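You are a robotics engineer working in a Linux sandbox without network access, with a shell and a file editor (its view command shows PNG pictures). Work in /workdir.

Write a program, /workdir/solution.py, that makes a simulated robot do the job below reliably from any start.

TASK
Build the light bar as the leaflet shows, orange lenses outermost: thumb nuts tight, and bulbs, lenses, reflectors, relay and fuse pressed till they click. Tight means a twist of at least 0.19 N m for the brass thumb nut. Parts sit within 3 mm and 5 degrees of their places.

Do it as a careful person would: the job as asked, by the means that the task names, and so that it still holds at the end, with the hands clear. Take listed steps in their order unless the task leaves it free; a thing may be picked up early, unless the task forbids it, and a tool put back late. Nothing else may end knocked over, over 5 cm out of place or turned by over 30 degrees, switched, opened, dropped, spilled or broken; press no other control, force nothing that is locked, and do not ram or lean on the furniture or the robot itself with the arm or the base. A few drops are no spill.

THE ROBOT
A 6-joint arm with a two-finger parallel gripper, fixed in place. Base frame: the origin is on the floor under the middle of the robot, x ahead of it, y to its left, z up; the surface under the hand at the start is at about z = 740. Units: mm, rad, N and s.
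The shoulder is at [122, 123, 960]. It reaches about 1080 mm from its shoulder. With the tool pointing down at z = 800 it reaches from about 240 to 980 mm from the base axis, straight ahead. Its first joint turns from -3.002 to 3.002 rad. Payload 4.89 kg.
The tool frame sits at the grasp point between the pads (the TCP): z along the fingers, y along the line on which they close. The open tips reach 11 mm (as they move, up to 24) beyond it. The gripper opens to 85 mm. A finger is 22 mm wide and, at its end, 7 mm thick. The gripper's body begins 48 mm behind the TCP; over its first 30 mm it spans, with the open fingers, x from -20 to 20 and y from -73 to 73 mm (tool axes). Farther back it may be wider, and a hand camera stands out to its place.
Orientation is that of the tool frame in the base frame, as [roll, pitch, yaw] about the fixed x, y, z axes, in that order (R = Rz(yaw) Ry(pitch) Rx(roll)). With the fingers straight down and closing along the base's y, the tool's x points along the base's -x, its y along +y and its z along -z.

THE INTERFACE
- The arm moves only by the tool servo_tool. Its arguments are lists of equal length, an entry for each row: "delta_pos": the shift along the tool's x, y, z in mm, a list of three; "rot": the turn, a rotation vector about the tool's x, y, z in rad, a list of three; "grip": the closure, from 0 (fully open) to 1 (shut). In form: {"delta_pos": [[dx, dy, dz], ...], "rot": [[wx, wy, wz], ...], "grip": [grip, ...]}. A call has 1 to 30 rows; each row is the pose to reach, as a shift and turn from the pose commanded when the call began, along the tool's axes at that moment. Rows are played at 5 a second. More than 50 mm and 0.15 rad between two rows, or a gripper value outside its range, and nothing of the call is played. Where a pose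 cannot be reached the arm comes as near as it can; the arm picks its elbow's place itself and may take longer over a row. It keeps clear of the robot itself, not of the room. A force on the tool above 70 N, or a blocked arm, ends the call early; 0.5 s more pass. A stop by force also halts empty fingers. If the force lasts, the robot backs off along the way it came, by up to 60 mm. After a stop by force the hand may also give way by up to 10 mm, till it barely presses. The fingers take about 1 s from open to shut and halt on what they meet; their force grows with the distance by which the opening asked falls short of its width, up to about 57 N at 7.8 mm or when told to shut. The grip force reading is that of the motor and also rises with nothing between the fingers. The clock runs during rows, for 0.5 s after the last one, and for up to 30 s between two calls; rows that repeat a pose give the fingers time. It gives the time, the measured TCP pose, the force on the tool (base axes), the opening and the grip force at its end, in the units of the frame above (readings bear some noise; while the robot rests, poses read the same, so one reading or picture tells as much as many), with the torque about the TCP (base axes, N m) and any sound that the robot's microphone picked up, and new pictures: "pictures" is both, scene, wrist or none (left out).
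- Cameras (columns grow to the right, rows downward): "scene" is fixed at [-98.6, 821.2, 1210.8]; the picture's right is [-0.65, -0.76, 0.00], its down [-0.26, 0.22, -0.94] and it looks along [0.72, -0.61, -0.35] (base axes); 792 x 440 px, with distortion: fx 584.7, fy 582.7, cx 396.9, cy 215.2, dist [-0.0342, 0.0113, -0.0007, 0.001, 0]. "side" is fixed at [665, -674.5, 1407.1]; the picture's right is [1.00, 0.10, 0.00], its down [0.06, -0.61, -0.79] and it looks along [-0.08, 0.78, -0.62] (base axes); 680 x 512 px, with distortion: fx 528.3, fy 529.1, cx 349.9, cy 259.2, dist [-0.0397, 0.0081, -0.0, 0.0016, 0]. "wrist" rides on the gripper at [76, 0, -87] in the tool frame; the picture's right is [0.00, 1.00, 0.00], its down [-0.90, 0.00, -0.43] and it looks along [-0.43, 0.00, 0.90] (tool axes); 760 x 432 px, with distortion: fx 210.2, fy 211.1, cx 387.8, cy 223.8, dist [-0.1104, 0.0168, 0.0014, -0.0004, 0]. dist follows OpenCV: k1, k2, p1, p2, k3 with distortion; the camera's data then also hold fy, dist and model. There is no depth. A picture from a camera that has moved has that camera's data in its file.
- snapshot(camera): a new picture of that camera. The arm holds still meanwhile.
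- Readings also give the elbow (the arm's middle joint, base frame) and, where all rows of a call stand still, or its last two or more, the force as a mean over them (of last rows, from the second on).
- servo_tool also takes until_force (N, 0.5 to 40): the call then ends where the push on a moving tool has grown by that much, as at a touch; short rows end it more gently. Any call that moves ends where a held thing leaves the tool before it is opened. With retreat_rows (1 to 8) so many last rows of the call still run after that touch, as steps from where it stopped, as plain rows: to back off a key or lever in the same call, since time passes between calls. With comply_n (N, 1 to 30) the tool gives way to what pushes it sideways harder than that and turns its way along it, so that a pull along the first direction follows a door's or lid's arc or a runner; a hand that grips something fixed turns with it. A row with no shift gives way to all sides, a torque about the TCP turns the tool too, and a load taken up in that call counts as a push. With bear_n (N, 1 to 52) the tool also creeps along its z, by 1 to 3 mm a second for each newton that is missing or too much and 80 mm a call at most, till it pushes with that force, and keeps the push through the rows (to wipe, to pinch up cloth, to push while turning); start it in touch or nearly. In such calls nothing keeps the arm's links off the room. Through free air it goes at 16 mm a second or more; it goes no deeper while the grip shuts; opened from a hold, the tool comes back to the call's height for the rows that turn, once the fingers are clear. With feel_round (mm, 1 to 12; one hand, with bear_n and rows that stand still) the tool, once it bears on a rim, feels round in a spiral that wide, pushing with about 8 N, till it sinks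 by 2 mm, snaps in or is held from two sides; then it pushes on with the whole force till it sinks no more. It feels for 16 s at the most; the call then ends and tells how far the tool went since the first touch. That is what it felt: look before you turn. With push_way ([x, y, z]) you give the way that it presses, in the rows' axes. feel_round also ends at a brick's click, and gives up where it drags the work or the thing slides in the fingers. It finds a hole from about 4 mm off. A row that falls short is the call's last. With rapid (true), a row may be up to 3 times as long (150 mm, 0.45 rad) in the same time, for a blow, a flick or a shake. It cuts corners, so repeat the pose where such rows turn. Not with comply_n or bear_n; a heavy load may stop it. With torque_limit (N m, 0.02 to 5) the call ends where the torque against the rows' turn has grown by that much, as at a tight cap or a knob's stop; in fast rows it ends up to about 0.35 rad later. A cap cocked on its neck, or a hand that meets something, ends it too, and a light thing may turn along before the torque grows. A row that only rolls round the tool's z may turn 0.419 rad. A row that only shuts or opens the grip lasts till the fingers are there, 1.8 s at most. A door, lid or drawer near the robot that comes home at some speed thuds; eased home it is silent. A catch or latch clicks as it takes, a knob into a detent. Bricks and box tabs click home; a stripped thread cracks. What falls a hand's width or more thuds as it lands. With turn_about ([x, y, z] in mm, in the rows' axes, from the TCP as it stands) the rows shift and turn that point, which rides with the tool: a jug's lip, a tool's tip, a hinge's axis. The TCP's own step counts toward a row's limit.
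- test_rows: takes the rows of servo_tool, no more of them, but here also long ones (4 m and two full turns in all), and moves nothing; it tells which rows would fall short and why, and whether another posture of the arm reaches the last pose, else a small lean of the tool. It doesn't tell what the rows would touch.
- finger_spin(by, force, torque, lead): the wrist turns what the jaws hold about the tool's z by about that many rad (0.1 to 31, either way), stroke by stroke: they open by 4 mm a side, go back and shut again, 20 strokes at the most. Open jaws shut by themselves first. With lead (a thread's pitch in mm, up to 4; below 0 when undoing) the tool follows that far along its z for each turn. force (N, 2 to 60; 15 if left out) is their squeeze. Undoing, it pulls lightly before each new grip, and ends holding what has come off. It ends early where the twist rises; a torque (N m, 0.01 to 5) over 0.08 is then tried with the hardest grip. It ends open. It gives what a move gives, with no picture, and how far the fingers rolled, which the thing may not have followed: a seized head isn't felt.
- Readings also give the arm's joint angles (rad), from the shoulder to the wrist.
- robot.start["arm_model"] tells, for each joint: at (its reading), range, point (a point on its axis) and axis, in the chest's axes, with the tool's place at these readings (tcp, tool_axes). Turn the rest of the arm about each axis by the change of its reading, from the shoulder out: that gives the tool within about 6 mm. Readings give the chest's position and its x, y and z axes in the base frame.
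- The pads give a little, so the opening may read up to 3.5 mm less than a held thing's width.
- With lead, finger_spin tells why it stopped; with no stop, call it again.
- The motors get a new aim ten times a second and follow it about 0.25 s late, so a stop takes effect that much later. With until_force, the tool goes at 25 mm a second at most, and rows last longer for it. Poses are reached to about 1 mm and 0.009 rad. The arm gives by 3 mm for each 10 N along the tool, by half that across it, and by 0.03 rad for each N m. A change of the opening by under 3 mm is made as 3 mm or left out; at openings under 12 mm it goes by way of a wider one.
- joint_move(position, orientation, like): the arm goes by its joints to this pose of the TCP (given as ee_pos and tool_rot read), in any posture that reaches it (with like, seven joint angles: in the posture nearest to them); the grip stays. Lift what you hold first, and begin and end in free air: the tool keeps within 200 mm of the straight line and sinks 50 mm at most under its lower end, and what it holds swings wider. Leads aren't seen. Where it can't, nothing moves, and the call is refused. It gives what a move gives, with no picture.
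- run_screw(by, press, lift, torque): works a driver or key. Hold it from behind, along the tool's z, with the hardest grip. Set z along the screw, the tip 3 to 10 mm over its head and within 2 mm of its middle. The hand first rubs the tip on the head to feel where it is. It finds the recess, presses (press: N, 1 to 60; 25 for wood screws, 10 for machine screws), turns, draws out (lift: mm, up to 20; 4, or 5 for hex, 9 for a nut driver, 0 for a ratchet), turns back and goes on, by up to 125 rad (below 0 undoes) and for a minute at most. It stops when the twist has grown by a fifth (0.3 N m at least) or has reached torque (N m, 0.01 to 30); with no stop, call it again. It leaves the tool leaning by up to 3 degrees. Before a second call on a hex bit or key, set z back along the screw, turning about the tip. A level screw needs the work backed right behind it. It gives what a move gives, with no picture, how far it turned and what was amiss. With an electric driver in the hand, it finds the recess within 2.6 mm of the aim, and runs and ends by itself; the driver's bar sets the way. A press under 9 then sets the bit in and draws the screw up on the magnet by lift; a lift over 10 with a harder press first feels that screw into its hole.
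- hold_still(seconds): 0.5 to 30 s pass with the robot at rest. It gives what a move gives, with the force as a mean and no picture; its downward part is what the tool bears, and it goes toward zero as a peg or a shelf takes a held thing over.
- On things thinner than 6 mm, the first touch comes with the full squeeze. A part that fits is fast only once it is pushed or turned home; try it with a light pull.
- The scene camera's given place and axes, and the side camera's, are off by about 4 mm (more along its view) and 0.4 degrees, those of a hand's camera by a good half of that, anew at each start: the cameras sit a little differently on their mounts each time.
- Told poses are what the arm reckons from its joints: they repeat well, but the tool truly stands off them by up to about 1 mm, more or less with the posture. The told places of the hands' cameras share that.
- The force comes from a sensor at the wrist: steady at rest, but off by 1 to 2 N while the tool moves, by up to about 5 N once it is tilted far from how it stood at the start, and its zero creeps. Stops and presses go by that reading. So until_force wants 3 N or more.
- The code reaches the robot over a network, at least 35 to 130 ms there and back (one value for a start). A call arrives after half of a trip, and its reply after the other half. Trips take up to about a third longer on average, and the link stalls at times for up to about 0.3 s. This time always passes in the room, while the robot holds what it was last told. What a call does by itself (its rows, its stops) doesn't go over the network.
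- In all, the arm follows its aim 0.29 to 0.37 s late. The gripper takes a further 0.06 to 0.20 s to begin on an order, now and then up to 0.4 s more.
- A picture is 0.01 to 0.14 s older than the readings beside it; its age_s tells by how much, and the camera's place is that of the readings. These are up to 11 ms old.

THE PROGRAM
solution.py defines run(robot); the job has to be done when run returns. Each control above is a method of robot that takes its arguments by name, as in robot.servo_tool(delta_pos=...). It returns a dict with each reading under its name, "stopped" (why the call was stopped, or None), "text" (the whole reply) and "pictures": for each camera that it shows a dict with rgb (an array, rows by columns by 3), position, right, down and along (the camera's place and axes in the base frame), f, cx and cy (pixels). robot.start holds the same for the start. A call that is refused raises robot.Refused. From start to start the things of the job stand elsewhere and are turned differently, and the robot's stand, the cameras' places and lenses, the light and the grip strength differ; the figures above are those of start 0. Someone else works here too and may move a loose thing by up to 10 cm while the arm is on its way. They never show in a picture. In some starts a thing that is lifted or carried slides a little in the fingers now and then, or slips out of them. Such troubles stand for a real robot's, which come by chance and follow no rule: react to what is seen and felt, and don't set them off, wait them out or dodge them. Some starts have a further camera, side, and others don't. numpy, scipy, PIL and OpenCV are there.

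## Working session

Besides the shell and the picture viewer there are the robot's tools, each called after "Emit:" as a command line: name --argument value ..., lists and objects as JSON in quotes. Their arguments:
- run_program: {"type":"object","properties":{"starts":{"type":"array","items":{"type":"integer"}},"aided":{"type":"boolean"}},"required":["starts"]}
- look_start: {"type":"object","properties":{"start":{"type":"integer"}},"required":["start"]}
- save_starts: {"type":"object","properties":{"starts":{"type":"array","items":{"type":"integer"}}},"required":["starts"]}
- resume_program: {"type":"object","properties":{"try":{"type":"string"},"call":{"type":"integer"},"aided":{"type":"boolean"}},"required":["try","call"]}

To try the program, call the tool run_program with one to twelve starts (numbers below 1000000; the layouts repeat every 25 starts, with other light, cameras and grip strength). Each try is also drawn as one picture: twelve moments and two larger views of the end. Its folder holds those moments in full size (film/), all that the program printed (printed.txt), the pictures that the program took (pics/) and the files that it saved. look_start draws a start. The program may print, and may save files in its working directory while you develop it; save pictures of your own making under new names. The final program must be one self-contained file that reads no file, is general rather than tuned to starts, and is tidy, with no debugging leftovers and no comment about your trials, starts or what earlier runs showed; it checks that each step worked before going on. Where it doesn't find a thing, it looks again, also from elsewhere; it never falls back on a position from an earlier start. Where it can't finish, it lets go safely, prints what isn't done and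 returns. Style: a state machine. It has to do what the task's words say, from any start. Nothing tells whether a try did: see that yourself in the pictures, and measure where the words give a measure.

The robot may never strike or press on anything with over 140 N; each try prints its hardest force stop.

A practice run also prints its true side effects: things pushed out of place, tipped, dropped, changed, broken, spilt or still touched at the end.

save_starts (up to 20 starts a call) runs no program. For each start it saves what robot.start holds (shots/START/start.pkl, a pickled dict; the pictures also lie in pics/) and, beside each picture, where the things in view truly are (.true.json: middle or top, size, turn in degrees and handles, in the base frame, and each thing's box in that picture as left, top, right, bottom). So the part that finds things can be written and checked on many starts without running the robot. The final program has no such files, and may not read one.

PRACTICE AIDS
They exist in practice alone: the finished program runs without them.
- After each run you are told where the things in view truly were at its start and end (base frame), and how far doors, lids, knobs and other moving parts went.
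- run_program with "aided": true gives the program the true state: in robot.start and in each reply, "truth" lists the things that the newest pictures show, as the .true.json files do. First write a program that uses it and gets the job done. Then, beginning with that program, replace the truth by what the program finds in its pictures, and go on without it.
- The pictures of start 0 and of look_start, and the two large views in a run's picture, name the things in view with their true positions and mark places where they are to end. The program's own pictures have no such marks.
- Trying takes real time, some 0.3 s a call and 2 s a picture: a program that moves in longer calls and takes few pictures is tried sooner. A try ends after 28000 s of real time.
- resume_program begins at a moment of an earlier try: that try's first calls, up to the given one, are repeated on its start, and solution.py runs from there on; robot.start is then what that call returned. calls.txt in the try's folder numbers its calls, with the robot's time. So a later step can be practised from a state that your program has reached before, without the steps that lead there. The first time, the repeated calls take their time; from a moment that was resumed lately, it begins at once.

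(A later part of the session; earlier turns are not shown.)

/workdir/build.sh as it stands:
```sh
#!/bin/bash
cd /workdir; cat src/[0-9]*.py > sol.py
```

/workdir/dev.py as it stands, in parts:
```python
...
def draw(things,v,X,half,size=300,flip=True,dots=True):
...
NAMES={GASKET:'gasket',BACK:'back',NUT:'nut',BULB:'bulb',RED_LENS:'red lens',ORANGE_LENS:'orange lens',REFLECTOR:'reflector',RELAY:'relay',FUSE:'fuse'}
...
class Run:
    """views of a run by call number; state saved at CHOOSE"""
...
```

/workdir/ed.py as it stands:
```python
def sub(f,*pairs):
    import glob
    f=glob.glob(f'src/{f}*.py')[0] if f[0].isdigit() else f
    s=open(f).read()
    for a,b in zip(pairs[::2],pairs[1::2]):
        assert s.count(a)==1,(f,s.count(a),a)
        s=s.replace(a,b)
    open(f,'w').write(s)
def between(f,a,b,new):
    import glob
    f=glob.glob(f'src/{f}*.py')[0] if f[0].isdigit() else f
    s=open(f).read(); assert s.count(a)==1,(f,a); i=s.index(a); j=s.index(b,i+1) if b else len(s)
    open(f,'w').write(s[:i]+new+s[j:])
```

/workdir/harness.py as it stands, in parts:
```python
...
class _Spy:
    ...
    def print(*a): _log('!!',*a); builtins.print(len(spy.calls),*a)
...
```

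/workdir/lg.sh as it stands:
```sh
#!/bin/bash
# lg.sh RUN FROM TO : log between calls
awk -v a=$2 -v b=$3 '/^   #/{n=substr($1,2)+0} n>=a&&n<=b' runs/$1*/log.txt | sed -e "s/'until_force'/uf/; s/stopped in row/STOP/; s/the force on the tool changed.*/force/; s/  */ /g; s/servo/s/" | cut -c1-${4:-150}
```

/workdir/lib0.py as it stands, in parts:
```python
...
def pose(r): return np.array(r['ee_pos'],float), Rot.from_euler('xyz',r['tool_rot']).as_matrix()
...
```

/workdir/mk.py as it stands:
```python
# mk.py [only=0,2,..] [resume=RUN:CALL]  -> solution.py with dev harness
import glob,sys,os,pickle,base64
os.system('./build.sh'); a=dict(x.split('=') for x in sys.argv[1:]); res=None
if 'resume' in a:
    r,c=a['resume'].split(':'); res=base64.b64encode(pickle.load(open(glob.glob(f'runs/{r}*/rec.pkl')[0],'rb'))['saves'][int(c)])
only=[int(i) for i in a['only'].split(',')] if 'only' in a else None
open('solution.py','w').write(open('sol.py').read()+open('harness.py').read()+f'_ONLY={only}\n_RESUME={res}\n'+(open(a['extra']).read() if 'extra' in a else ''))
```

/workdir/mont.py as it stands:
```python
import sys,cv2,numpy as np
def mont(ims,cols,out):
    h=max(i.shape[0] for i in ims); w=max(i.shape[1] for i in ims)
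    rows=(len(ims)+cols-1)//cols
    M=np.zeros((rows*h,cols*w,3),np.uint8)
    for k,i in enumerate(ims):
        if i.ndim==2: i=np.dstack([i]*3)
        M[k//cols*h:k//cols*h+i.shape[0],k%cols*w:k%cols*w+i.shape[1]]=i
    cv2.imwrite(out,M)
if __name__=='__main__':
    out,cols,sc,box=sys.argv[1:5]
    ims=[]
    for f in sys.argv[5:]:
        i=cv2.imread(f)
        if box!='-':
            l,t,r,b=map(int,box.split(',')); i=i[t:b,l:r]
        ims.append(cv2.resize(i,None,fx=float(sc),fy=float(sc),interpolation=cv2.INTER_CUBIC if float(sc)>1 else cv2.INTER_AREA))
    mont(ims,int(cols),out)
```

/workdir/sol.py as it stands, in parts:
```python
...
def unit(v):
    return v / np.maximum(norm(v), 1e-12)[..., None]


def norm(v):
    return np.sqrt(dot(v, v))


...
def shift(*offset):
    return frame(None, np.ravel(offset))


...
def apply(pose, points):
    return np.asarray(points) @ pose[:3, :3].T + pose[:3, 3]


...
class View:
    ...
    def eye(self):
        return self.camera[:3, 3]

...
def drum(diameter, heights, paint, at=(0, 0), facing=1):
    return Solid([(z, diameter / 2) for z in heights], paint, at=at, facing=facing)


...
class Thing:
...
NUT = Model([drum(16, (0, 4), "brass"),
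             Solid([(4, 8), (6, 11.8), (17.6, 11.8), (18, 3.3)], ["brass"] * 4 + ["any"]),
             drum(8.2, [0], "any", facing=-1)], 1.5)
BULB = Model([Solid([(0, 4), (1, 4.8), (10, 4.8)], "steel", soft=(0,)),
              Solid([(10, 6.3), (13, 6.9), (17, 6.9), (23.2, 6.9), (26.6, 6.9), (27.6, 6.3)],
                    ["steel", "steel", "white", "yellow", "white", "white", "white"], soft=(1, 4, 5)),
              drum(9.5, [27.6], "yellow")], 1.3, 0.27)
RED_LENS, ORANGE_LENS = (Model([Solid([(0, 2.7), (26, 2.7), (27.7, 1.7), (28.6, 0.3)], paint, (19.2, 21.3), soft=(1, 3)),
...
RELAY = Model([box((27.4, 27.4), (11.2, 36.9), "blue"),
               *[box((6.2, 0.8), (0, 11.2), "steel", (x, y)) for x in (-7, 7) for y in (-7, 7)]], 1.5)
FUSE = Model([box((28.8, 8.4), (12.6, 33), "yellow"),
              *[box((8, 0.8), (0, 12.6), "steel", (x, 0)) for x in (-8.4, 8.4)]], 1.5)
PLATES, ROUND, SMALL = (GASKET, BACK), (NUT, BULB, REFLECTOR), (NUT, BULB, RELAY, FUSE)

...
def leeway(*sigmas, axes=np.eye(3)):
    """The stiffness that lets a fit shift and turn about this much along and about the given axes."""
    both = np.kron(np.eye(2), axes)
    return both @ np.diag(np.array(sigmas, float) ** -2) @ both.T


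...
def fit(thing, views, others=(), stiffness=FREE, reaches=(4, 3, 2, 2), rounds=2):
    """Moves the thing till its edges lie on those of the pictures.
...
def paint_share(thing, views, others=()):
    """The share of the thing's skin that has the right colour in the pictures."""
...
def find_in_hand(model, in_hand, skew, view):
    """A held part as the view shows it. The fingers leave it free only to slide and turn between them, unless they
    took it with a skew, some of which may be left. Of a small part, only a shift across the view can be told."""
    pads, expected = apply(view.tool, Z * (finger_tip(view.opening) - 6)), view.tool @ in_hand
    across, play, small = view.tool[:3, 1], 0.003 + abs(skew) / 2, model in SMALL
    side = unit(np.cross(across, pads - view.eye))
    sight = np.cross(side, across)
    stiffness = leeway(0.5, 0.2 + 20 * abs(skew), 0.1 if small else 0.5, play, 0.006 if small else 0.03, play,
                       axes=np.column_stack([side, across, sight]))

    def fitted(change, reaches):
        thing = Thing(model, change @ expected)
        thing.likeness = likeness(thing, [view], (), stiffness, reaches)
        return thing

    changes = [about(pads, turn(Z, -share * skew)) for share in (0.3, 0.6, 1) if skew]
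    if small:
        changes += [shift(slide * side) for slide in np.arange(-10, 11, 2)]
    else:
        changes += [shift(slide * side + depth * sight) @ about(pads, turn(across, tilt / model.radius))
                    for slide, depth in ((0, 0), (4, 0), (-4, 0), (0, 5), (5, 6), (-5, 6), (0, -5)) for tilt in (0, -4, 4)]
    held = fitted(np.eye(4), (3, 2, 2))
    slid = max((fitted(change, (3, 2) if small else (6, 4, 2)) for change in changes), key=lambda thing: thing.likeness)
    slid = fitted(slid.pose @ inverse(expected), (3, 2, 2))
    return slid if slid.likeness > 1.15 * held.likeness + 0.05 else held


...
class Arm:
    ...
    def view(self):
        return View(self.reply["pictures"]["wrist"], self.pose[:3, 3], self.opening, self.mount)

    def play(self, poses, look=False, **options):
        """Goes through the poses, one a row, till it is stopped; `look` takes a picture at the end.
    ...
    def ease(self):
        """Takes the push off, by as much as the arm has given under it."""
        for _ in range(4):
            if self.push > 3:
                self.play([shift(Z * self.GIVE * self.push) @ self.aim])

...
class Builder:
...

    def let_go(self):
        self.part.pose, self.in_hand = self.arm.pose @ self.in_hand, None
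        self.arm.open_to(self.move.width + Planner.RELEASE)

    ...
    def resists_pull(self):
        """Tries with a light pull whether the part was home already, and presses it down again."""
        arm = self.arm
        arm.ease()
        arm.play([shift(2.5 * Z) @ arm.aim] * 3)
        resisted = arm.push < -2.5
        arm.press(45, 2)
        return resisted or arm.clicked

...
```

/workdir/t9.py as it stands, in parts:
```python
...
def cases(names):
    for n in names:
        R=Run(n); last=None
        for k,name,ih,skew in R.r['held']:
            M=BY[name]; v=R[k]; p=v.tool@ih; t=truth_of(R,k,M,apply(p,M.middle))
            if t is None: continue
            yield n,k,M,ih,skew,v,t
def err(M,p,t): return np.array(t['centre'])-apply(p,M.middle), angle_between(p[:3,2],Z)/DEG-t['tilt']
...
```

```bash
cd /workdir && python sm.py 018
```

```text
L outer bulb @0 r0 [525,651,756] z0.0 L1.65 A3.0 (14,14) +16 h0.8 
L outer bulb @13 r31 [510,369,747] z0.0 L1.66 F6.9 (52,-37) +16 h0.7 h0.5 snap 
L inner bulb @29 r77 [557,708,756] z0.0 L1.58 F6.8 (-37,52) +16 h0.8 h0.7/1.6/0° snap 
R outer bulb @45 r122 [562,-122,756] z0.0 L1.44 A2.7 (7,7) +16 h0.6 
R outer bulb @59 r159 [509,369,747] z-0.0 L1.60 F6.7 (-37,52) +16 h0.7/1.0/0° h0.8/2.8/0° !! the part has slid too far in the finger h0.9/1.6/0° 
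R outer bulb @77 r196 [509,370,747] z-0.0 L1.69 F6.7 (-37,52) +16 h0.9 h0.9 snap 
R inner bulb @94 r262 [556,-152,756] z0.0 L1.31 A2.6 (0,0) +16 h1.2 
R inner bulb @108 r292 [510,370,747] z-0.0 L1.62 F6.8 (-37,52) +16 h0.7 h0.8/2.4/0° snap 
L red lens @125 r357 [609,615,765] z1.0 L1.16 F1.7 (1,0) +16 h1.3/1.0/1° h1.3 snap 
R red lens @141 r411 [609,-85,765] z1.0 L1.38 F1.6 (0,0) +16 h1.4/1.1/1° h1.4 snap 
L orange lens @158 r489 [609,688,765] z1.0 L1.22 F1.8 (-6,-7) +16 h1.3 h0.9 snap 
R orange lens @175 r558 [609,-12,765] z1.0 L1.11 F1.6 (0,0) +16 h1.3 h0.7 snap 
L reflector @191 r612 [610,542,754] z1.0 L0.99 F3.4 (-4,0) +16 h0.8 h0.8 snap 
R reflector @208 r681 [609,-158,754] z1.0 L1.42 F3.3 (0,0) +16 h0.9 h1.1 snap 
relay @225 r757 [456,513,754] z-0.0 L1.09 F3.2 (45,-45) +16 h0.9 h0.9/1.7/0° !! the part has slid too far in the finger h1.1 
relay @243 r817 [457,511,754] z-0.0 L1.05 F3.2 (45,-45) +16 h1.2 h1.0 snap 
fuse @260 r895 [496,30,749] z0.1 L1.37 F5.8 (37,-52) +9 h1.1 h1.3 snap !! the held thing left the tool 
FIND_BAR fuse @277 r971 
fuse @281 r977 [634,276,773] z1.0 L1.23 F1.5 (1,0) +16 h0.9/1.0/0° !! the part isn't fast yet 
FIND_BAR fuse @298 r1106 
fuse @302 r1113 [634,276,773] z1.0 L1.46 F1.5 (0,0) +16 h0.9 !! the part isn't fast yet 
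FIND_BAR fuse @320 r1241 
fuse @324 r1247 [634,276,773] z1.0 L1.42 F1.5 (0,0) +16 h1.1/1.2/0° !! the part isn't fast yet 
FIND_BAR fuse @341 r1361 
fuse @345 r1368 [634,276,773] z1.0 L1.12 F1.5 (0,0) +16 h1.1/1.1/0° !! the part isn't fast yet 
FIND_BAR fuse @363 r1488 
fuse @367 r1495 [634,276,772] z1.0 L1.48 F1.5 (0,0) +16 h0.9 !! the part isn't fast yet 
FIND_BAR fuse @385 r1618 
fuse @389 r1625 [634,276,773] z1.0 L1.39 F1.5 (0,0) +16 h1.0 !! the part isn't fast yet 
FIND_BAR fuse @406 r1749 
fuse @410 r1757 [634,276,773] z1.0 L1.18 F1.5 (0,0) +16 h1.1/1.1/0° !! the part isn't fast yet 
FIND_BAR fuse @427 r1883 
fuse @431 r1891 [634,276,773] z1.0 L1.49 F1.5 (0,0) +16 h0.9 !! the part isn't fast yet 
FIND_BAR fuse @448 r2040 
fuse @452 r2047 [634,276,773] z1.0 L1.33 F1.5 (0,0) +16 h0.9 !! the part isn't fast yet 
FIND_BAR fuse @470 r2188 
fuse @474 r2196 [634,276,773] z1.0 L1.19 F1.5 (0,0) +16 h0.8 !! the part isn't fast yet 
FIND_BAR fuse @491 r2330 
fuse @495 r2337 [634,276,772] z1.0 L1.48 F1.5 (0,0) +16 h1.1 !! the part isn't fast yet 
FIND_BAR fuse @512 r2457 
fuse @516 r2464 [634,276,773] z1.0 L1.36 F1.5 (0,0) +16 h0.9 !! the part isn't fast yet 
FIND_BAR fuse @533 r2576 
fuse @537 r2582 [634,276,773] z1.0 L1.18 F1.5 (1,0) +16 h0.9 !! the part isn't fast yet 
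FINISH fuse @554 r2698 !! fuse
```

```bash
cd /workdir; ./lg.sh 018 264 298 150 | grep -v "s[0-9]*P \[" | grep -v "like "; cat > t10.py <<'E'
# true in-hand position against prior and fit, in camera terms (side, sight)
from t9 import *
for n,k,M,ih,skew,v,t in cases(sys.argv[1:]):
    h=find_in_hand(M,ih,skew,v); side=unit(np.cross(v.tool[:3,1],h.middle-v.eye)); A=np.array([side,np.cross(side,v.tool[:3,1])])
    e0,a0=err(M,v.tool@ih,t); e1,a1=err(M,h.pose,t)
    if max(norm(e0),norm(e1))>1.6 or abs(a1)>3: print(n,k,NAMES[M],'prior',(A@e0).round(1),round(a0),'fit',(A@e1).round(1),round(a1),round(h.likeness,1))
E
OMP_NUM_THREADS=1 python t10.py 018
```

```text
 part [495.73 29.77 749. ] z[ 0.98 -0.21 0.06] 1.37 move 5.8 final=True skew 0 lean 37,-52 w28.8 open38 tip[ 0. -5.21 19.24]
PICK fuse @264 real901
 #266 t1449 s16 {uf: 5.0} [512.7, 33.4, 773.2] F[0.4, 1.1, -1.4] Mz0.05 w38.2 g0.0 
 #267 t1450 s1 [512.7, 33.4, 773.3] F[0.3, 0.7, -1.0] Mz0.02 w29.2 g61.2 
ALIGN fuse @267 real907
 #268 t1452 s3 {uf: 40} [512.7, 33.3, 787.3] F[0.0, 1.1, -1.8] Mz0.04 w29.2 g61.5 
 #269 t1453 s3 [512.4, 33.2, 845.4] F[-0.3, 0.8, -0.7] Mz0.02 w29.2 g61.3 
 held 1.15 d[ 0.13 -0.08 0.11] r[ 0. -0.05 -0. ] at[633.75 275.81 828.38]
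 #271 t1459 s8P {uf: 5.0} [609.4, 274.9, 806.4] F[-1.1, 1.4, 0.5] Mz-0.2 w29.2 g61.9 
 held 1.30 d[-0.14 -0.04 -0.1 ] r[-0.01 -0.01 0.01] at[633.64 275.55 789.23]
 #272 t1460 s1 [609.4, 274.9, 803.6] F[-1.6, 1.6, 0.9] Mz-0.22 w29.2 g61.4 
INSERT fuse @272 real927
 height 14.9
 #273 t1462 s8 {uf: 4} [609.3, 274.8, 800.2] F[-2.8, 1.2, 2.8] Mz-0.14 w29.2 g62.0 STOP 5: force
 #274 t1463 s6 {'bear_n': 25} [608.7, 275.0, 792.7] F[-2.7, -0.5, 21.1] Mz-0.02 w29.2 g61.9 
 height 4.5
 seat [633.64 275.57 755.22]
PRESS fuse @274 real947
 #275 t1466 s7 {'bear_n': 40} [608.5, 275.1, 788.5] F[-0.5, 0.6, 40.6] Mz0.0 w29.2 g62.0 heard: snap
CHECK fuse @275 real959
 #276 t1467 s1 [606.0, 274.9, 776.9] F[-10.4, 0.8, 16.0] Mz-0.44 w37.1 g6.2 
!! fuse: STOP 3: the held thing left the tool
RECOVER fuse @277 real971
FIND_BAR fuse @277 real971
 #278 t1470 s2 [609.8, 274.7, 843.7] F[-0.6, 1.2, 0.1] Mz-0.21 w38.9 g0.0 
INSPECT fuse @281 real977
 part [633.76 275.93 773.09] z[-0. -0.02 1. ] 1.23 move 1.5 final=True skew 0 lean 1,0 w8.4 open24 tip[ 0. 0. 13.3]
PICK fuse @284 real982
 #286 t1488 s9 {uf: 5.0} [634.1, 275.4, 794.3] F[-0.1, 1.1, 1.2] Mz-0.01 w24.8 g0.0 
 #287 t1490 s1 [633.9, 275.5, 794.3] F[-0.9, 1.0, 1.7] Mz-0.02 w8.6 g61.5 
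INSERT fuse @287 real993
 height 1.4
 #288 t1491 s2 {uf: 4} [633.9, 275.5, 794.3] F[-0.3, 1.4, 1.9] Mz-0.02 w8.6 g62.3 STOP 2: force
 #289 t1493 s6 {'bear_n': 25} [633.9, 275.5, 794.2] F[-6.0, -0.2, 23.9] Mz-0.04 w8.6 g62.0 
 height 1.3
 seat [634.08 276.08 755.22]
PRESS fuse @289 real1011
 #290 t1495 s7 {'bear_n': 40} [633.9, 275.5, 794.1] F[-8.2, -3.8, 42.2] Mz-0.04 w8.6 g61.7 
 #291 t1497 s7 {'bear_n': 52} [633.8, 275.4, 794.1] F[-8.4, 1.6, 52.7] Mz-0.05 w8.6 g62.5 
 #292 t1502 s22P {'bear_n': 52} [633.5, 275.5, 792.4] F[-9.1, 1.7, 52.4] Mz-0.05 w8.6 g61.5 
 held 0.95 d[-0.8 -0.07 -0.6 ] r[-0.03 -0.13 -0.01] at[633.78 276.62 771.8 ]
 height 0.1
 #293 t1503 s1 [633.5, 275.4, 792.5] F[1.1, 3.4, 12.6] Mz-0.05 w8.6 g61.8 
 #294 t1504 s1 [633.5, 275.4, 792.6] F[3.7, 4.0, 3.3] Mz-0.04 w8.6 g61.5 
 #295 t1505 s3 [633.5, 275.3, 792.7] F[5.4, 4.2, 0.6] Mz-0.03 w8.6 g61.8 
 #296 t1508 s10 {'bear_n': 45} [633.5, 275.4, 792.4] F[-7.9, 1.3, 46.1] Mz-0.05 w8.6 g62.0 
 height 0.1
CHECK fuse @296 real1096
 #297 t1510 s1 [633.6, 275.6, 792.5] F[-0.2, 0.8, 1.0] Mz-0.02 w17.6 g0.1 
!! fuse: the part isn't fast yet
RECOVER fuse @298 real1106
FIND_BAR fuse @298 real1106
018 118 bulb prior [0.2 2.2] 0 fit [1.2 2.2] 0 0.7
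018 119 bulb prior [1.1 1.5] 0 fit [-1.3  1.5] 0 0.8
018 135 red lens prior [1.  1.8] -1 fit [1.1 0.8] 0 1.3
018 168 orange lens prior [1.4 1.6] -1 fit [1.1 0.8] -1 1.3
018 201 reflector prior [ 0.3 -0.2] -4 fit [0.3 0.6] -4 0.8
018 235 relay prior [2.4 0.7] -4 fit [1.4 0.7] -4 0.9
018 236 relay prior [3.5 0.2] -8 fit [1.8 0.1] -7 0.9
018 239 relay prior [1.1 0.6] -7 fit [1.2 0.7] -6 1.1
```

```bash
cd /workdir && cat > a4.py <<'E'
from t9 import *
ims=[]
for n,k,M,ih,skew,v,t in cases(['016','018']):
    if M is not BULB or t['tilt']>5: continue
    p=v.tool@ih; side=unit(np.cross(v.tool[:3,1],apply(p,M.middle)-v.eye))
    if v.eye[2]-p[2,3]<100: continue
    e=side@err(M,p,t)[0]; E=[];P=[]
    for s in np.arange(-3,3.1,1):
        th=Thing(M,shift((e+s)*side)@p); b,l=fit(th,[v],(),leeway(.01,.2,.01,1e-4,1e-4,1e-4,axes=v.tool[:3,:3]),(2,)); E.append(b/l); P.append(paint_share(th,[v]))
    print(n,k,(np.array(E)*100).astype(int),(np.array(P)*100).astype(int))
    if k in (38,39,118,119): ims+=[draw([Thing(M,shift(e*side)@p)],v,t['centre'],16,250),draw([],v,t['centre'],16,250)]
mont(ims,4,'v/o.png')
E
OMP_NUM_THREADS=1 python a4.py
```

```text
016 385 [10 25 39 32 20 27 14] [25 27 60 71 75 62 44]
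018 39 [15 25 38 28 17 16 15] [25 34 44 60 75 61 57]
018 40 [12 15 27 28 27 19 25] [17 25 37 53 78 67 53]
018 118 [14 26 32 24 18 22 12] [32 43 58 89 85 59 50]
018 119 [24 25 25 31 21 26 14] [32 40 55 82 85 53 38]
```

View /workdir/v/o.png

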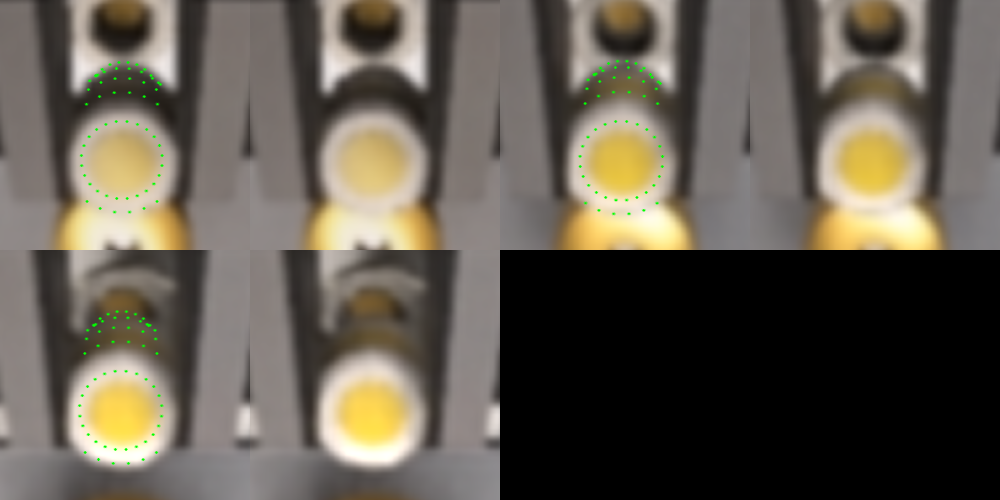

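```bash
cd /workdir && python - <<'E'
from ed import *
sub('35','soft=(1, 4, 5)),\n              drum(9.5,','soft=(1, 4)),\n              drum(8,')
sub('50',"small = view.tool[:3, 1], 0.003 + abs(skew) / 2, model in SMALL","small = view.tool[:3, 1], 0.003 + abs(skew) / 2, model in (NUT, BULB)","Of a small part, only","Of a nut or bulb, only")
sub('80',"""    def let_go(self):
""","""    def let_go(self):
        self.arm.ease()
""","""        arm.play([shift(2.5 * Z) @ arm.aim] * 3)
        resisted = arm.push < -2.5
""","""        seated = arm.pose[2, 3]
        for _ in range(6):
            if arm.push > -3 and arm.pose[2, 3] < seated + 1.5:
                arm.play([shift(1.5 * Z) @ arm.aim] * 2)
        resisted = arm.push <= -3
""")
E
./build.sh; OMP_NUM_THREADS=1 python a4.py;  OMP_NUM_THREADS=1 python t9.py 016 018 | grep -E "bulb|relay|fuse|refl"; cat t4.py
```

```text
016 385 [14 30 23 45 25 18 19] [26 32 53 74 73 62 42]
018 39 [17 28 23 37 26 16 14] [22 32 48 62 77 65 52]
018 40 [13 19 21 23 49 14 24] [22 25 35 60 74 77 46]
018 118 [16 27 18 43 19 17 15] [22 48 50 88 80 69 40]
018 119 [26 24 14 50 28 17 18] [22 44 46 85 84 61 36]
016 371 bulb prior 0.8/0 fit 0.6/0 L0.73 | 0.4/0 0.1/4 0.2/0 0.4/2
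016 385 bulb prior 1.4/-1 fit 0.8/-1 L1.40 | 1.3/0 2.4/6 1.1/0 2.0/5
016 386 bulb prior 3.2/-14 fit 4.0/-14 L1.24 |
016 392 bulb prior 21.8/-58 fit 22.7/-59 L0.60 |
016 407 bulb prior 13.6/-24 fit 17.5/-24 L0.51 |
016 421 bulb prior 1.2/0 fit 1.2/0 L0.63 | 0.3/0 0.7/5 0.2/0 0.5/8
016 422 bulb prior 1.0/-0 fit 1.0/-0 L1.31 | 0.4/0 0.4/2 0.4/0 0.7/3
016 439 bulb prior 0.7/-1 fit 0.7/-1 L0.71 | 0.3/0 0.7/6 0.3/0 0.5/4
016 440 bulb prior 0.6/-1 fit 0.6/-1 L0.60 | 0.2/0 0.5/8 0.2/0 1.2/8
018 9 bulb prior 0.5/-0 fit 0.5/-0 L0.75 | 0.4/0 0.3/4 0.4/0 0.4/4
018 23 bulb prior 0.8/0 fit 0.8/0 L0.67 | 0.8/0 0.4/1 0.2/0 0.3/5
018 24 bulb prior 0.6/0 fit 0.5/0 L0.49 | 0.3/0 0.6/5 0.1/0 0.1/2
018 39 bulb prior 1.0/-1 fit 1.1/-1 L1.24 | 0.1/0 0.5/3 0.0/0 0.9/6
018 40 bulb prior 0.9/0 fit 1.1/0 L1.57 | 1.1/0 0.6/3 1.1/0 2.5/6
018 104 bulb prior 0.7/-0 fit 0.7/-0 L1.17 | 0.3/0 0.2/0 0.4/0 0.3/0
018 118 bulb prior 2.2/0 fit 2.2/0 L1.46 |
018 119 bulb prior 1.9/0 fit 1.6/0 L1.89 |
018 201 reflec prior 0.4/-4 fit 0.6/-4 L0.82 | 0.1/1 0.1/0 0.1/1 0.1/0
018 202 reflec prior 0.9/-5 fit 0.6/-2 L0.82 |
018 235 relay prior 2.5/-4 fit 1.2/1 L1.37 |
018 236 relay prior 3.5/-8 fit 0.8/-1 L1.00 |
018 239 relay prior 1.4/-7 fit 1.5/-2 L1.63 |
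018 253 relay prior 1.0/0 fit 0.8/0 L1.17 | 0.5/0 0.4/0 0.4/0 0.4/0
018 254 relay prior 0.2/0 fit 0.3/0 L0.96 | 0.8/4 0.6/5 0.1/0 0.1/0
from dev import *
for s in map(int,sys.argv[1:]):
    V,bar=loadc(s); S=[v for v in V if v.tag=='survey']; F=table_frame(V); balance(V[0].mount,bar,[v for v in V if v.tag=='bar']); t0=time.time()
    def ok(p):
        l=apply(inverse(F),p); return -360<l[0]<50 and abs(l[1])<620
    found=discover(S,[bar],ok)
    print(s,judge(found,V[0].truth),f'{time.time()-t0:.0f}s',flush=True)
    pickle.dump([(NAMES[t.model],t.pose,t.likeness) for t in found],open(f'v/found{s}.pkl','wb'))
    mont([draw([t],v,t.middle,t.model.radius*1.3,130) for t in found for v in nearest(S,t.middle,2)],12,f'v/f{s}.png')
```

```bash
cd /workdir && python - <<'E'
from ed import *
sub('35',', (NUT, BULB, RELAY, FUSE)',', (NUT, BULB)')
sub('50',"model in (NUT, BULB)","model in SMALL")
E
python mk.py && (OMP_NUM_THREADS=1 nohup python t4.py $(seq 0 24) > v/t4.out 2>&1 &) ; python -c "import solution" && echo ok
```

```text
ok
```

Emit:
run_program --starts '[9,3]' --aided true

```text
start 9: the program ran to its end; ended at 1356 s after 584 calls; force stops 0; side effects: lamp bulb r0 on the floor; picture: runs/019_start9/film.png
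truly, at the start (base frame, mm): white light bar middle [792.0, 211.0, 760.0], turned -96.0 degrees; black gasket middle [925.0, 565.0, 759.0], turned -90.0 degrees; grey lamp back middle [840.0, 565.0, 757.0], turned -90.0 degrees; black gasket middle [925.0, -135.0, 759.0], turned -90.0 degrees; grey lamp back middle [840.0, -135.0, 756.0], turned -90.0 degrees; brass thumb nut middle [643.0, 652.0, 758.0], turned 4.0 degrees; led bulb middle [617.0, 539.0, 747.0], turned 157.0 degrees; brass thumb nut middle [704.0, 582.0, 758.0], turned -37.0 degrees; led bulb middle [648.0, 583.0, 756.0], turned 91.0 degrees; orange lens middle [714.0, 676.0, 761.0], turned 61.0 degrees; red lens middle [776.0, 569.0, 763.0], turned 1.0 degrees; round reflector middle [759.0, 492.0, 754.0], turned -90.0 degrees; blue relay middle [649.0, 441.0, 758.0], turned -115.0 degrees; brass thumb nut middle [693.0, -61.0, 758.0], turned -90.0 degrees; led bulb middle [669.0, -189.0, 756.0], turned -25.0 degrees; brass thumb nut middle [738.0, -187.0, 758.0], turned 155.0 degrees
truly, at the end (base frame, mm): white light bar middle [791.0, 211.0, 760.0], turned -96.0 degrees; black gasket middle [833.0, 346.0, 756.0], turned -96.0 degrees; grey lamp back middle [833.0, 347.0, 765.0], turned -96.0 degrees; black gasket middle [801.0, 69.0, 756.0], turned 84.0 degrees; grey lamp back middle [801.0, 69.0, 765.0], turned 84.0 degrees; brass thumb nut middle [809.0, 130.0, 777.0], turned -51.0 degrees; led bulb middle [836.0, 373.0, 777.0], turned -111.0 degrees; brass thumb nut middle [840.0, 408.0, 777.0], turned -50.0 degrees; led bulb middle [830.0, 321.0, 776.0], turned -157.0 degrees; orange lens middle [714.0, 676.0, 761.0], turned 61.0 degrees; red lens middle [776.0, 569.0, 763.0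], turned 1.0 degrees; round reflector middle [759.0, 492.0, 754.0], turned -90.0 degrees; blue relay middle [649.0, 441.0, 758.0], turned -115.0 degrees; brass thumb nut middle [826.0, 285.0, 777.0], turned -71.0 degrees; led bulb middle [200.0, 355.0, 7.0], turned 28.0 degrees; brass thumb nut middle [795.0, 7.0, 777.0], turned -166.0 degrees
400 right inner bulb: stopped in row 21: the held thing left the tool
495 right inner bulb: no grip reaches the part
584 Not done: right inner bulb, left red lens, right red lens, left orange lens, right orange lens, left reflector, right reflector, relay, fuse
done 11/20 calls 584 real 2150

start 3: the program ran to its end; ended at 1338 s after 565 calls; force stops 0; side effects: none; picture: runs/019_start3/film.png
truly, at the start (base frame, mm): white light bar middle [778.0, 206.0, 760.0], turned -82.0 degrees; black gasket middle [825.0, 565.0, 759.0], turned -90.0 degrees; grey lamp back middle [740.0, 565.0, 756.0], turned -90.0 degrees; black gasket middle [825.0, -135.0, 759.0], turned -90.0 degrees; grey lamp back middle [740.0, -135.0, 757.0], turned -90.0 degrees; brass thumb nut middle [559.0, 651.0, 758.0], turned 38.0 degrees; led bulb middle [517.0, 549.0, 750.0], turned -150.0 degrees; brass thumb nut middle [593.0, 577.0, 758.0], turned -90.0 degrees; led bulb middle [499.0, 529.0, 747.0], turned -41.0 degrees; orange lens middle [659.0, 638.0, 763.0], turned -90.0 degrees; red lens middle [659.0, 565.0, 763.0], turned -90.0 degrees; round reflector middle [659.0, 492.0, 754.0], turned -90.0 degrees; blue relay middle [580.0, 451.0, 759.0], turned -79.0 degrees; brass thumb nut middle [756.0, -255.0, 752.0], turned -176.0 degrees; led bulb middle [625.0, -86.0, 756.0], turned -129.0 degrees; brass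 thumb nut middle [593.0, -168.0, 758.0], turned 123.0 degrees
truly, at the end (base frame, mm): white light bar middle [778.0, 206.0, 760.0], turned -82.0 degrees; black gasket middle [784.0, 349.0, 756.0], turned -82.0 degrees; grey lamp back middle [784.0, 349.0, 765.0], turned -82.0 degrees; black gasket middle [822.0, 70.0, 756.0], turned -83.0 degrees; grey lamp back middle [823.0, 71.0, 765.0], turned -82.0 degrees; brass thumb nut middle [793.0, 287.0, 777.0], turned -6.0 degrees; led bulb middle [781.0, 374.0, 776.0], turned -143.0 degrees; brass thumb nut middle [776.0, 410.0, 777.0], turned -110.0 degrees; led bulb middle [788.0, 323.0, 776.0], turned 24.0 degrees; orange lens middle [781.0, 374.0, 783.0], turned -82.0 degrees; red lens middle [788.0, 323.0, 783.0], turned -82.0 degrees; round reflector middle [723.0, 340.0, 760.0], turned -70.0 degrees; blue relay middle [807.0, 210.0, 775.0], turned -82.0 degrees; brass thumb nut middle [831.0, 10.0, 777.0], turned -19.0 degrees; led bulb middle [826.0, 45.0, 776.0], turned 113.0 degrees; brass thumb nut middle [814.0, 132.0, 777.0], turned -173.0 degrees
565 The light bar is built.
done 20/20 calls 565 real 2339
```

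```bash
cd /workdir; python sm.py 019_start9 270 | head -16; ./lg.sh 019_start9 392 408 150 | grep -v "s[0-9]*P \["; OMP_NUM_THREADS=1 python t10.py 019_start9 019_start3; grep '!!\| e[0-9]' v/t4.out
```

```text
L outer bulb @306 r1274 [617,538,747] z-0.0 L1.44 A3.7 (-29,14) +16 h1.6 
L outer bulb @319 r1305 [659,247,747] z-0.0 L1.66 F6.7 (-37,52) +16 h1.6 h1.6 snap 
L inner bulb @340 r1368 [648,583,756] z0.0 L1.56 F7.7 (52,-37) +16 h0.8 h0.6 snap 
R outer bulb @358 r1438 [648,-43,756] z0.0 L1.63 F6.7 (37,-52) +16 h0.9 h0.8 snap 
R inner bulb @377 r1504 [669,-189,755] z-0.0 L1.31 A2.3 (0,0) +16 h1.5 
R inner bulb @390 r1531 [660,140,747] z-0.0 L1.63 F7.6 (-37,52) +16 !! the held thing left the tool 
R inner bulb @401 r1556 thud, thud 
SURVEY R inner bulb @404 r1563 
SURVEY R inner bulb @447 r1686 
R inner bulb @492 r1830 !! no grip reaches the part 
SURVEY R inner bulb @495 r1858 
SURVEY R inner bulb @538 r1986 
FINISH R inner bulb @583 r2133 !! right inner bulb, left red lens, right 
 part [659.97 140.03 746.79] z[-0.94 -0.35 -0. ] 1.63 move 7.6 final=True skew 0 lean -37,52 w13.8 open30 tip[ 0.8 0. 20.42]
PICK right inner bulb @394 real1539
 like bulb 1.32 d[-0.49 -0.06 -0.01] r[-0. 0. -0.]
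 #396 t912 s15 {uf: 5.0} [639.4, 132.9, 767.0] F[-0.9, -0.7, 1.2] Mz0.02 w29.5 g0.1 
 #397 t914 s1 [639.4, 132.9, 767.1] F[-0.9, -0.7, 1.5] Mz0.03 w13.7 g47.8 
ALIGN right inner bulb @397 real1544
 #398 t915 s3 {uf: 40} [639.7, 132.8, 781.8] F[-0.6, -0.6, -0.8] Mz0.03 w13.7 g47.4 
 #399 t916 s3 [639.6, 132.7, 838.7] F[-0.7, -0.9, -0.3] Mz0.02 w13.7 g48.1 
!! right inner bulb: STOP 21: the held thing left the tool
RECOVER right inner bulb @400 real1555
 #401 t922 s1 [797.9, 77.5, 847.7] F[-2.5, 1.1, -1.5] Mz-0.35 w22.8 g0.1 
INSPECT right inner bulb @401 real1556
SURVEY right inner bulb @404 real1563
019_start9 42 gasket prior [-0.1  2.2] 0 fit [0.  1.5] 1 1.0
019_start9 43 gasket prior [-0.4  1.9] 0 fit [-0.5  1.5] 0 1.1
019_start9 59 gasket prior [1.5 1. ] -2 fit [ 0.8 -0.1] 0 1.4
019_start9 73 back prior [2.3 1. ] -4 fit [-0.7 -0.1] 1 0.9
019_start3 42 gasket prior [-1.3 -1.1] 0 fit [-1.3 -1.1] 0 1.3
019_start3 70 back prior [-0.8 -1.5] 0 fit [-0.8 -1.4] 0 1.1
019_start3 153 nut prior [-1.5 -0.8] 0 fit [-1.2 -0.8] 0 1.1
019_start3 291 nut prior [ 0.5 -1.6] 0 fit [-0.3 -1.6] 0 1.0
019_start3 292 nut prior [-0.5 -1.6] 0 fit [-0.3 -1.6] 0 1.2
019_start3 465 orange lens prior [-0.4 -1.1] -2 fit [-0.1 -2.5] -1 1.1
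019_start3 501 reflector prior [-1.2 -0.5] -4 fit [-0.5 -0.5] 4 1.0
019_start3 502 reflector prior [-0.7  0.2] -4 fit [-0.7  0.2] -4 0.8
019_start3 539 relay prior [-0.5 -1.8] 0 fit [-0.1 -1.8] 1 1.3
0 nut 0.89 | bulb 0.60 e3.2 | red  1.00 | oran 1.00 | refl 0.92 | rela 0.79 | fuse 1.00 11s
1 nut 0.84 | bulb 1.00 e2.1 | red  1.00 | oran 1.00 | refl 1.00 | rela 0.98 | fuse 1.00 10s
2 nut 1.00 | bulb 0.89 e3.2 | red  1.00 | oran 1.00 | refl 1.00 | rela 1.00 | fuse 1.00 11s
10 nut 1.00 | bulb 0.96 e2.1 | red  1.00 e2.1 | oran 0.91 | refl 1.00 | rela 1.00 | fuse 1.00 11s
13 nut 1.00 | bulb 1.00 | red  1.00 e2.4 | oran 1.00 | refl 1.00 | rela 0.87 | fuse 1.00 11s
14 nut 0.79 | bulb 0.86 e3.4 | red  1.00 e2.4 | oran 1.00 | refl 1.00 | rela 0.97 | fuse 1.00 13s
17 nut 1.00 e2.0 | bulb 1.00 | red  1.00 e3.0 | oran 1.00 e2.3 | refl 0.86 | rela 0.82 | fuse 1.00 9s
18 nut 0.92 | bulb 0.87 | red  1.00 e2.3 | oran 1.00 e2.1 | refl 0.92 | rela 0.79 | fuse 1.00 13s
19 nut 0.99 | bulb 0.54 e6.1 | red  0.96 | oran 1.00 | refl 0.88 | rela 0.85 | fuse 0.87 17s
20 nut 0.54 e4.0 | bulb 1.00 | red  1.00 | oran 1.00 | refl 0.92 | rela 0.89 | fuse 1.00 11s
22 nut 0.86 | bulb 0.57 e4.3 | red  1.00 | oran 1.00 | refl 0.86 e2.5 | rela 0.85 | fuse 1.00 22s
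24 nut 1.00 | bulb 0.84 e2.2 | red  1.00 | oran 1.00 | refl 1.00 | rela 0.91 | fuse 1.00 10s
```

View /workdir/runs/019_start3/film.png

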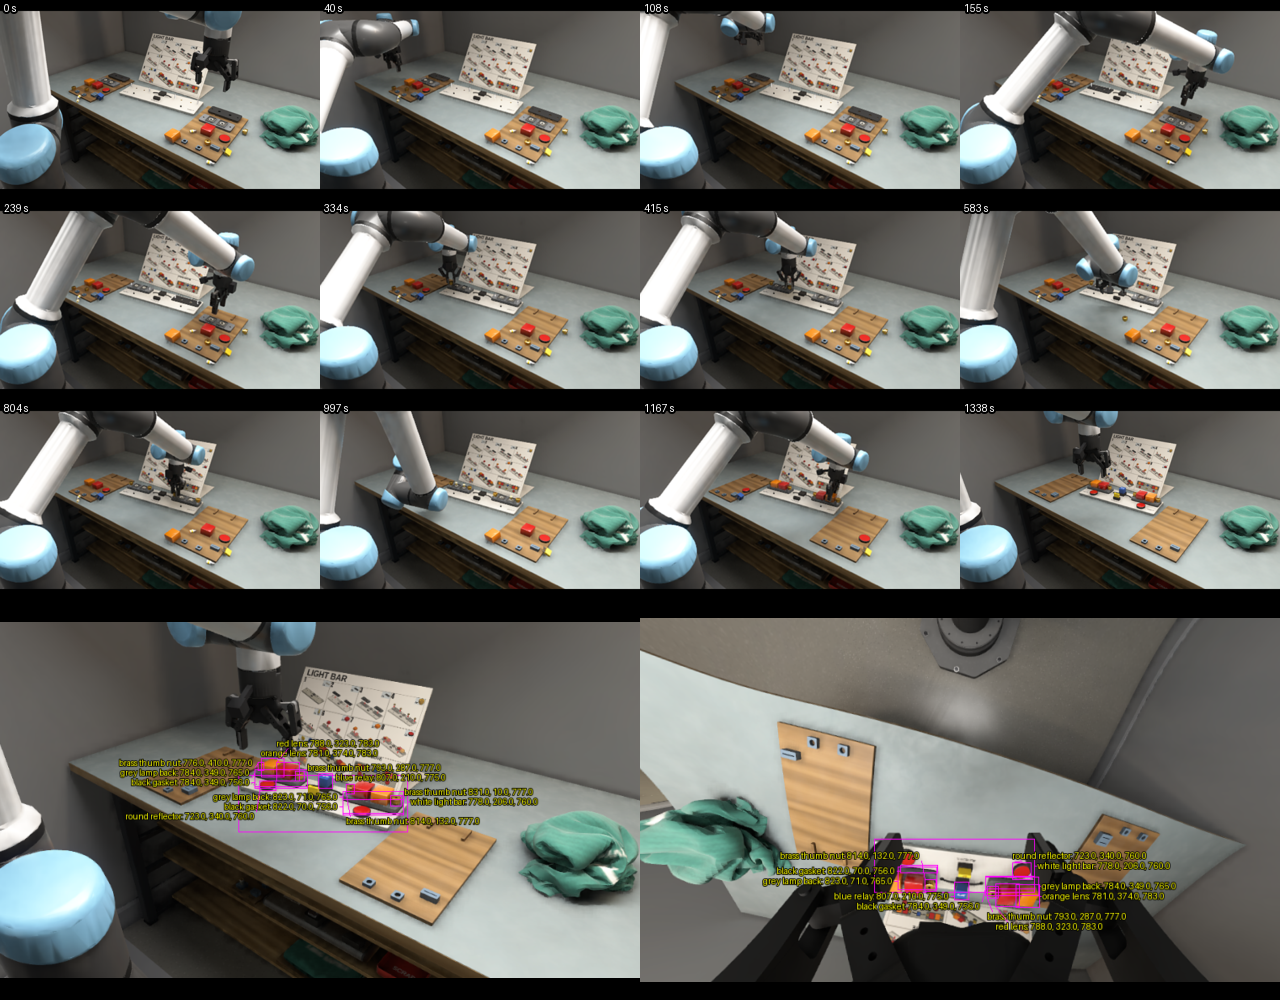

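```bash
cd /workdir; cat > a4.py <<'E'
from dev import *
R=Run('019_start9')
for k in range(399,406):
    n,kw,q=R.calls[k-1]; print(k,q['time'],len(kw['grip']),q['ee_pos'],q['grip_width'],q.get('heard'),[(t['centre'],t['yaw'],t['tilt']) for t in q.get('truth') or [] if 'bulb' in t['name']])
print(R.calls[399][2]['text'][:200])
print(np.array(R.calls[399][1]['delta_pos'])[::4].round())
E
OMP_NUM_THREADS=1 python a4.py; python sm.py 019_start3 | grep -E "A[0-9]|FR|/"
```

```text
399 916.5 3 [639.6, 132.7, 838.7] 13.7 None [([836.0, 373.0, 777.0], -111.0, 0), ([830.0, 321.0, 776.0], -157.0, 0), ([660.0, 140.0, 818.0], -70.0, 90)]
400 921.2 22 [797.9, 77.8, 847.7] 0.0 None [([836.0, 373.0, 777.0], -111.0, 0), ([830.0, 321.0, 776.0], -157.0, 0), ([731.0, 187.0, 761.0], -28.0, 90)]
401 922.5 1 [797.9, 77.5, 847.7] 22.8 None [([836.0, 373.0, 777.0], -111.0, 0), ([830.0, 321.0, 776.0], -157.0, 0), ([595.0, 157.0, 747.0], 25.0, 90)]
402 927.6 22 [839.6, 201.3, 838.9] 85.2 thud, thud [([836.0, 373.0, 777.0], -111.0, 0), ([830.0, 321.0, 776.0], -157.0, 0), ([200.0, 355.0, 7.0], 28.0, 90)]
403 928.9 3 [821.8, 113.7, 839.2] 85.2 None [([836.0, 373.0, 777.0], -111.0, 0), ([830.0, 321.0, 776.0], -157.0, 0), ([200.0, 355.0, 7.0], 28.0, 90)]
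404 930.4 4 [910.9, 103.9, 838.9] 85.2 None [([836.0, 373.0, 777.0], -111.0, 0), ([830.0, 321.0, 776.0], -157.0, 0), ([200.0, 355.0, 7.0], 28.0, 90)]
405 934.5 14 [716.3, 624.2, 851.6] 85.2 None [([836.0, 373.0, 777.0], -111.0, 0), ([830.0, 321.0, 776.0], -157.0, 0), ([200.0, 355.0, 7.0], 28.0, 90)]
time: 921.2
ee_pos: [797.9, 77.8, 847.7]
tool_rot: [3.072, -0.895, 1.547]
wrist_force: [-2.4, 1.0, -1.5]
moment: [0.08, -0.23, -0.35]
grip_width: 0.0
grasp_force: 38.8
joint angles: [-0.339, 0.789, 0.
[[  -9.   -5.    6.]
 [ -38.  -22.   22.]
 [ -62.  -40.   35.]
 [ -81.  -60.   48.]
 [ -97.  -83.   60.]
 [-110. -110.   74.]]
R outer nut @200 r813 [756,-255,751] z0.0 L0.77 A2.9 (14,14) +16 h0.9 
R outer nut @213 r881 [634,65,751] z-0.0 L0.88 A4.2 (-45,44) +16 h1.1 
R inner bulb @389 r1648 [515,-222,746] z0.0 L1.47 A2.6 (0,0) +16 h1.7 
L red lens @420 r1735 [659,565,764] z1.0 L1.19 F1.7 (1,0) +16 h1.5/1.5/1° h1.4 snap 
R red lens @437 r1794 [659,-135,764] z1.0 L1.36 F1.7 (0,0) +16 h1.2/1.3/0° h1.2 snap 
L orange lens @455 r1880 [659,638,764] z1.0 L1.22 F1.8 (1,0) +16 h1.3/1.0/1° h1.1/1.4/1° snap 
L reflector @492 r2027 [659,492,754] z1.0 L1.02 F3.4 (3,0) +16 h1.0/0.8/8° h0.8 snap pop 
```

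```bash
cd /workdir && ./lg.sh 019_start3 496 510 150 | grep -v "s[0-9]*P \["; grep -h -A4 "heard: snap" runs/019_start3/log.txt | grep "#" | sed -e 's/.*\] F/F/; s/ Mz.* w/ w/; s/ g.*snap/ SNAP/; s/ g[0-9.]* *$//' | tr '\n' ' ' | sed 's/F\[[^,]*, [^,]*, //g; s/\]//g'
```

```text
 like reflector 0.92 d[-0.92 0.2 -0. ] r[ 0. -0. -0.]
 #497 t1190 s14 {uf: 5.0} [659.1, 492.7, 771.9] F[-0.1, -0.7, -1.2] Mz-0.03 w59.2 g0.1 
 #498 t1192 s1 [659.0, 492.7, 772.0] F[-0.2, -0.7, -1.3] Mz-0.03 w43.6 g61.7 
ALIGN left reflector @498 real2042
 #499 t1194 s3 {uf: 40} [659.6, 492.6, 785.4] F[-0.3, -0.3, -0.8] Mz-0.04 w43.6 g60.6 
 #500 t1195 s3 [659.4, 492.4, 836.1] F[0.1, -0.8, -1.6] Mz-0.05 w43.6 g60.9 
 held 0.97 d[-0.58 -0.43 -0.44] r[-0.06 -7.52 -0. ] at[723.25 339.07 817.32]
 like bar 1.13 d[ 0.23 0.21 -0. ] r[-0. 0. -0.07]
 #502 t1200 s10P {uf: 5.0} [724.0, 340.2, 785.7] F[-0.1, -1.1, -0.7] Mz-0.04 w43.6 g61.2 
 held 0.85 d[ 0.01 0.05 -0.01] r[-0.01 -0.4 -0.01] at[722.53 339.21 767.8 ]
 like bar 1.00 d[-0.11 0.11 -0. ] r[-0. -0. 0.06]
 #503 t1201 s1 [724.1, 340.7, 783.5] F[0.3, -1.0, -1.1] Mz-0.04 w43.6 g60.9 
INSERT left reflector @503 real2054
 height 7.6
 #504 t1202 s5 {uf: 4} [724.2, 340.7, 779.4] F[0.6, -0.6, 0.1] Mz-0.04 w43.6 g61.4 STOP 5: force
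 #505 t1204 s6 {'bear_n': 25} [724.6, 340.7, 777.8] F[-6.7, -5.6, 24.3] Mz-0.01 w43.6 g60.6 
 height 1.9
 seat [722.17 339.66 753.2 ]
PRESS left reflector @505 real2070
 #506 t1206 s7 {'bear_n': 40} [724.7, 340.8, 776.8] F[-6.0, -3.5, 40.0] Mz-0.03 w43.6 g61.3 
 #507 t1209 s7 {'bear_n': 52} [724.4, 340.7, 776.4] F[-9.8, -4.1, 51.7] Mz-0.02 w43.6 g61.3 heard: snap
CHECK left reflector @507 real2095
 #508 t1210 s1 [724.0, 340.3, 777.3] F[1.9, -0.3, 15.1] Mz-0.05 w43.6 g60.8 heard: pop
 #509 t1211 s1 [724.0, 340.3, 777.4] F[4.7, 0.2, 5.0] Mz-0.04 w43.6 g60.9 
 #510 t1212 s1 [724.0, 340.3, 777.4] F[5.8, 0.7, 1.0] Mz-0.04 w43.6 g60.6 
24.1 w13.7 SNAP 8.8 w13.7 24.2 w13.7 SNAP 6.2 w13.7 24.4 w13.7 SNAP 8.9 w13.7 25.3 w13.7 SNAP 1.4 w13.7 24.9 w48.1 SNAP 7.4 w48.1 38.6 w48.1 SNAP 13.9 w48.1 2.1 w48.1 -0.8 w56.9 23.7 w48.1 SNAP 7.2 w48.1 39.7 w48.1 SNAP 11.9 w48.1 3.9 w48.1 -0.3 w48.1 51.7 w43.6 SNAP 15.1 w43.6 g60.8  heard: pop 5.0 w43.6 1.0 w43.6 24.2 w43.6 SNAP 6.8 w43.6 15.5 w28.1 SNAP 2.7 w28.1 17.4 w29.2 SNAP 5.8 w29.2 
```

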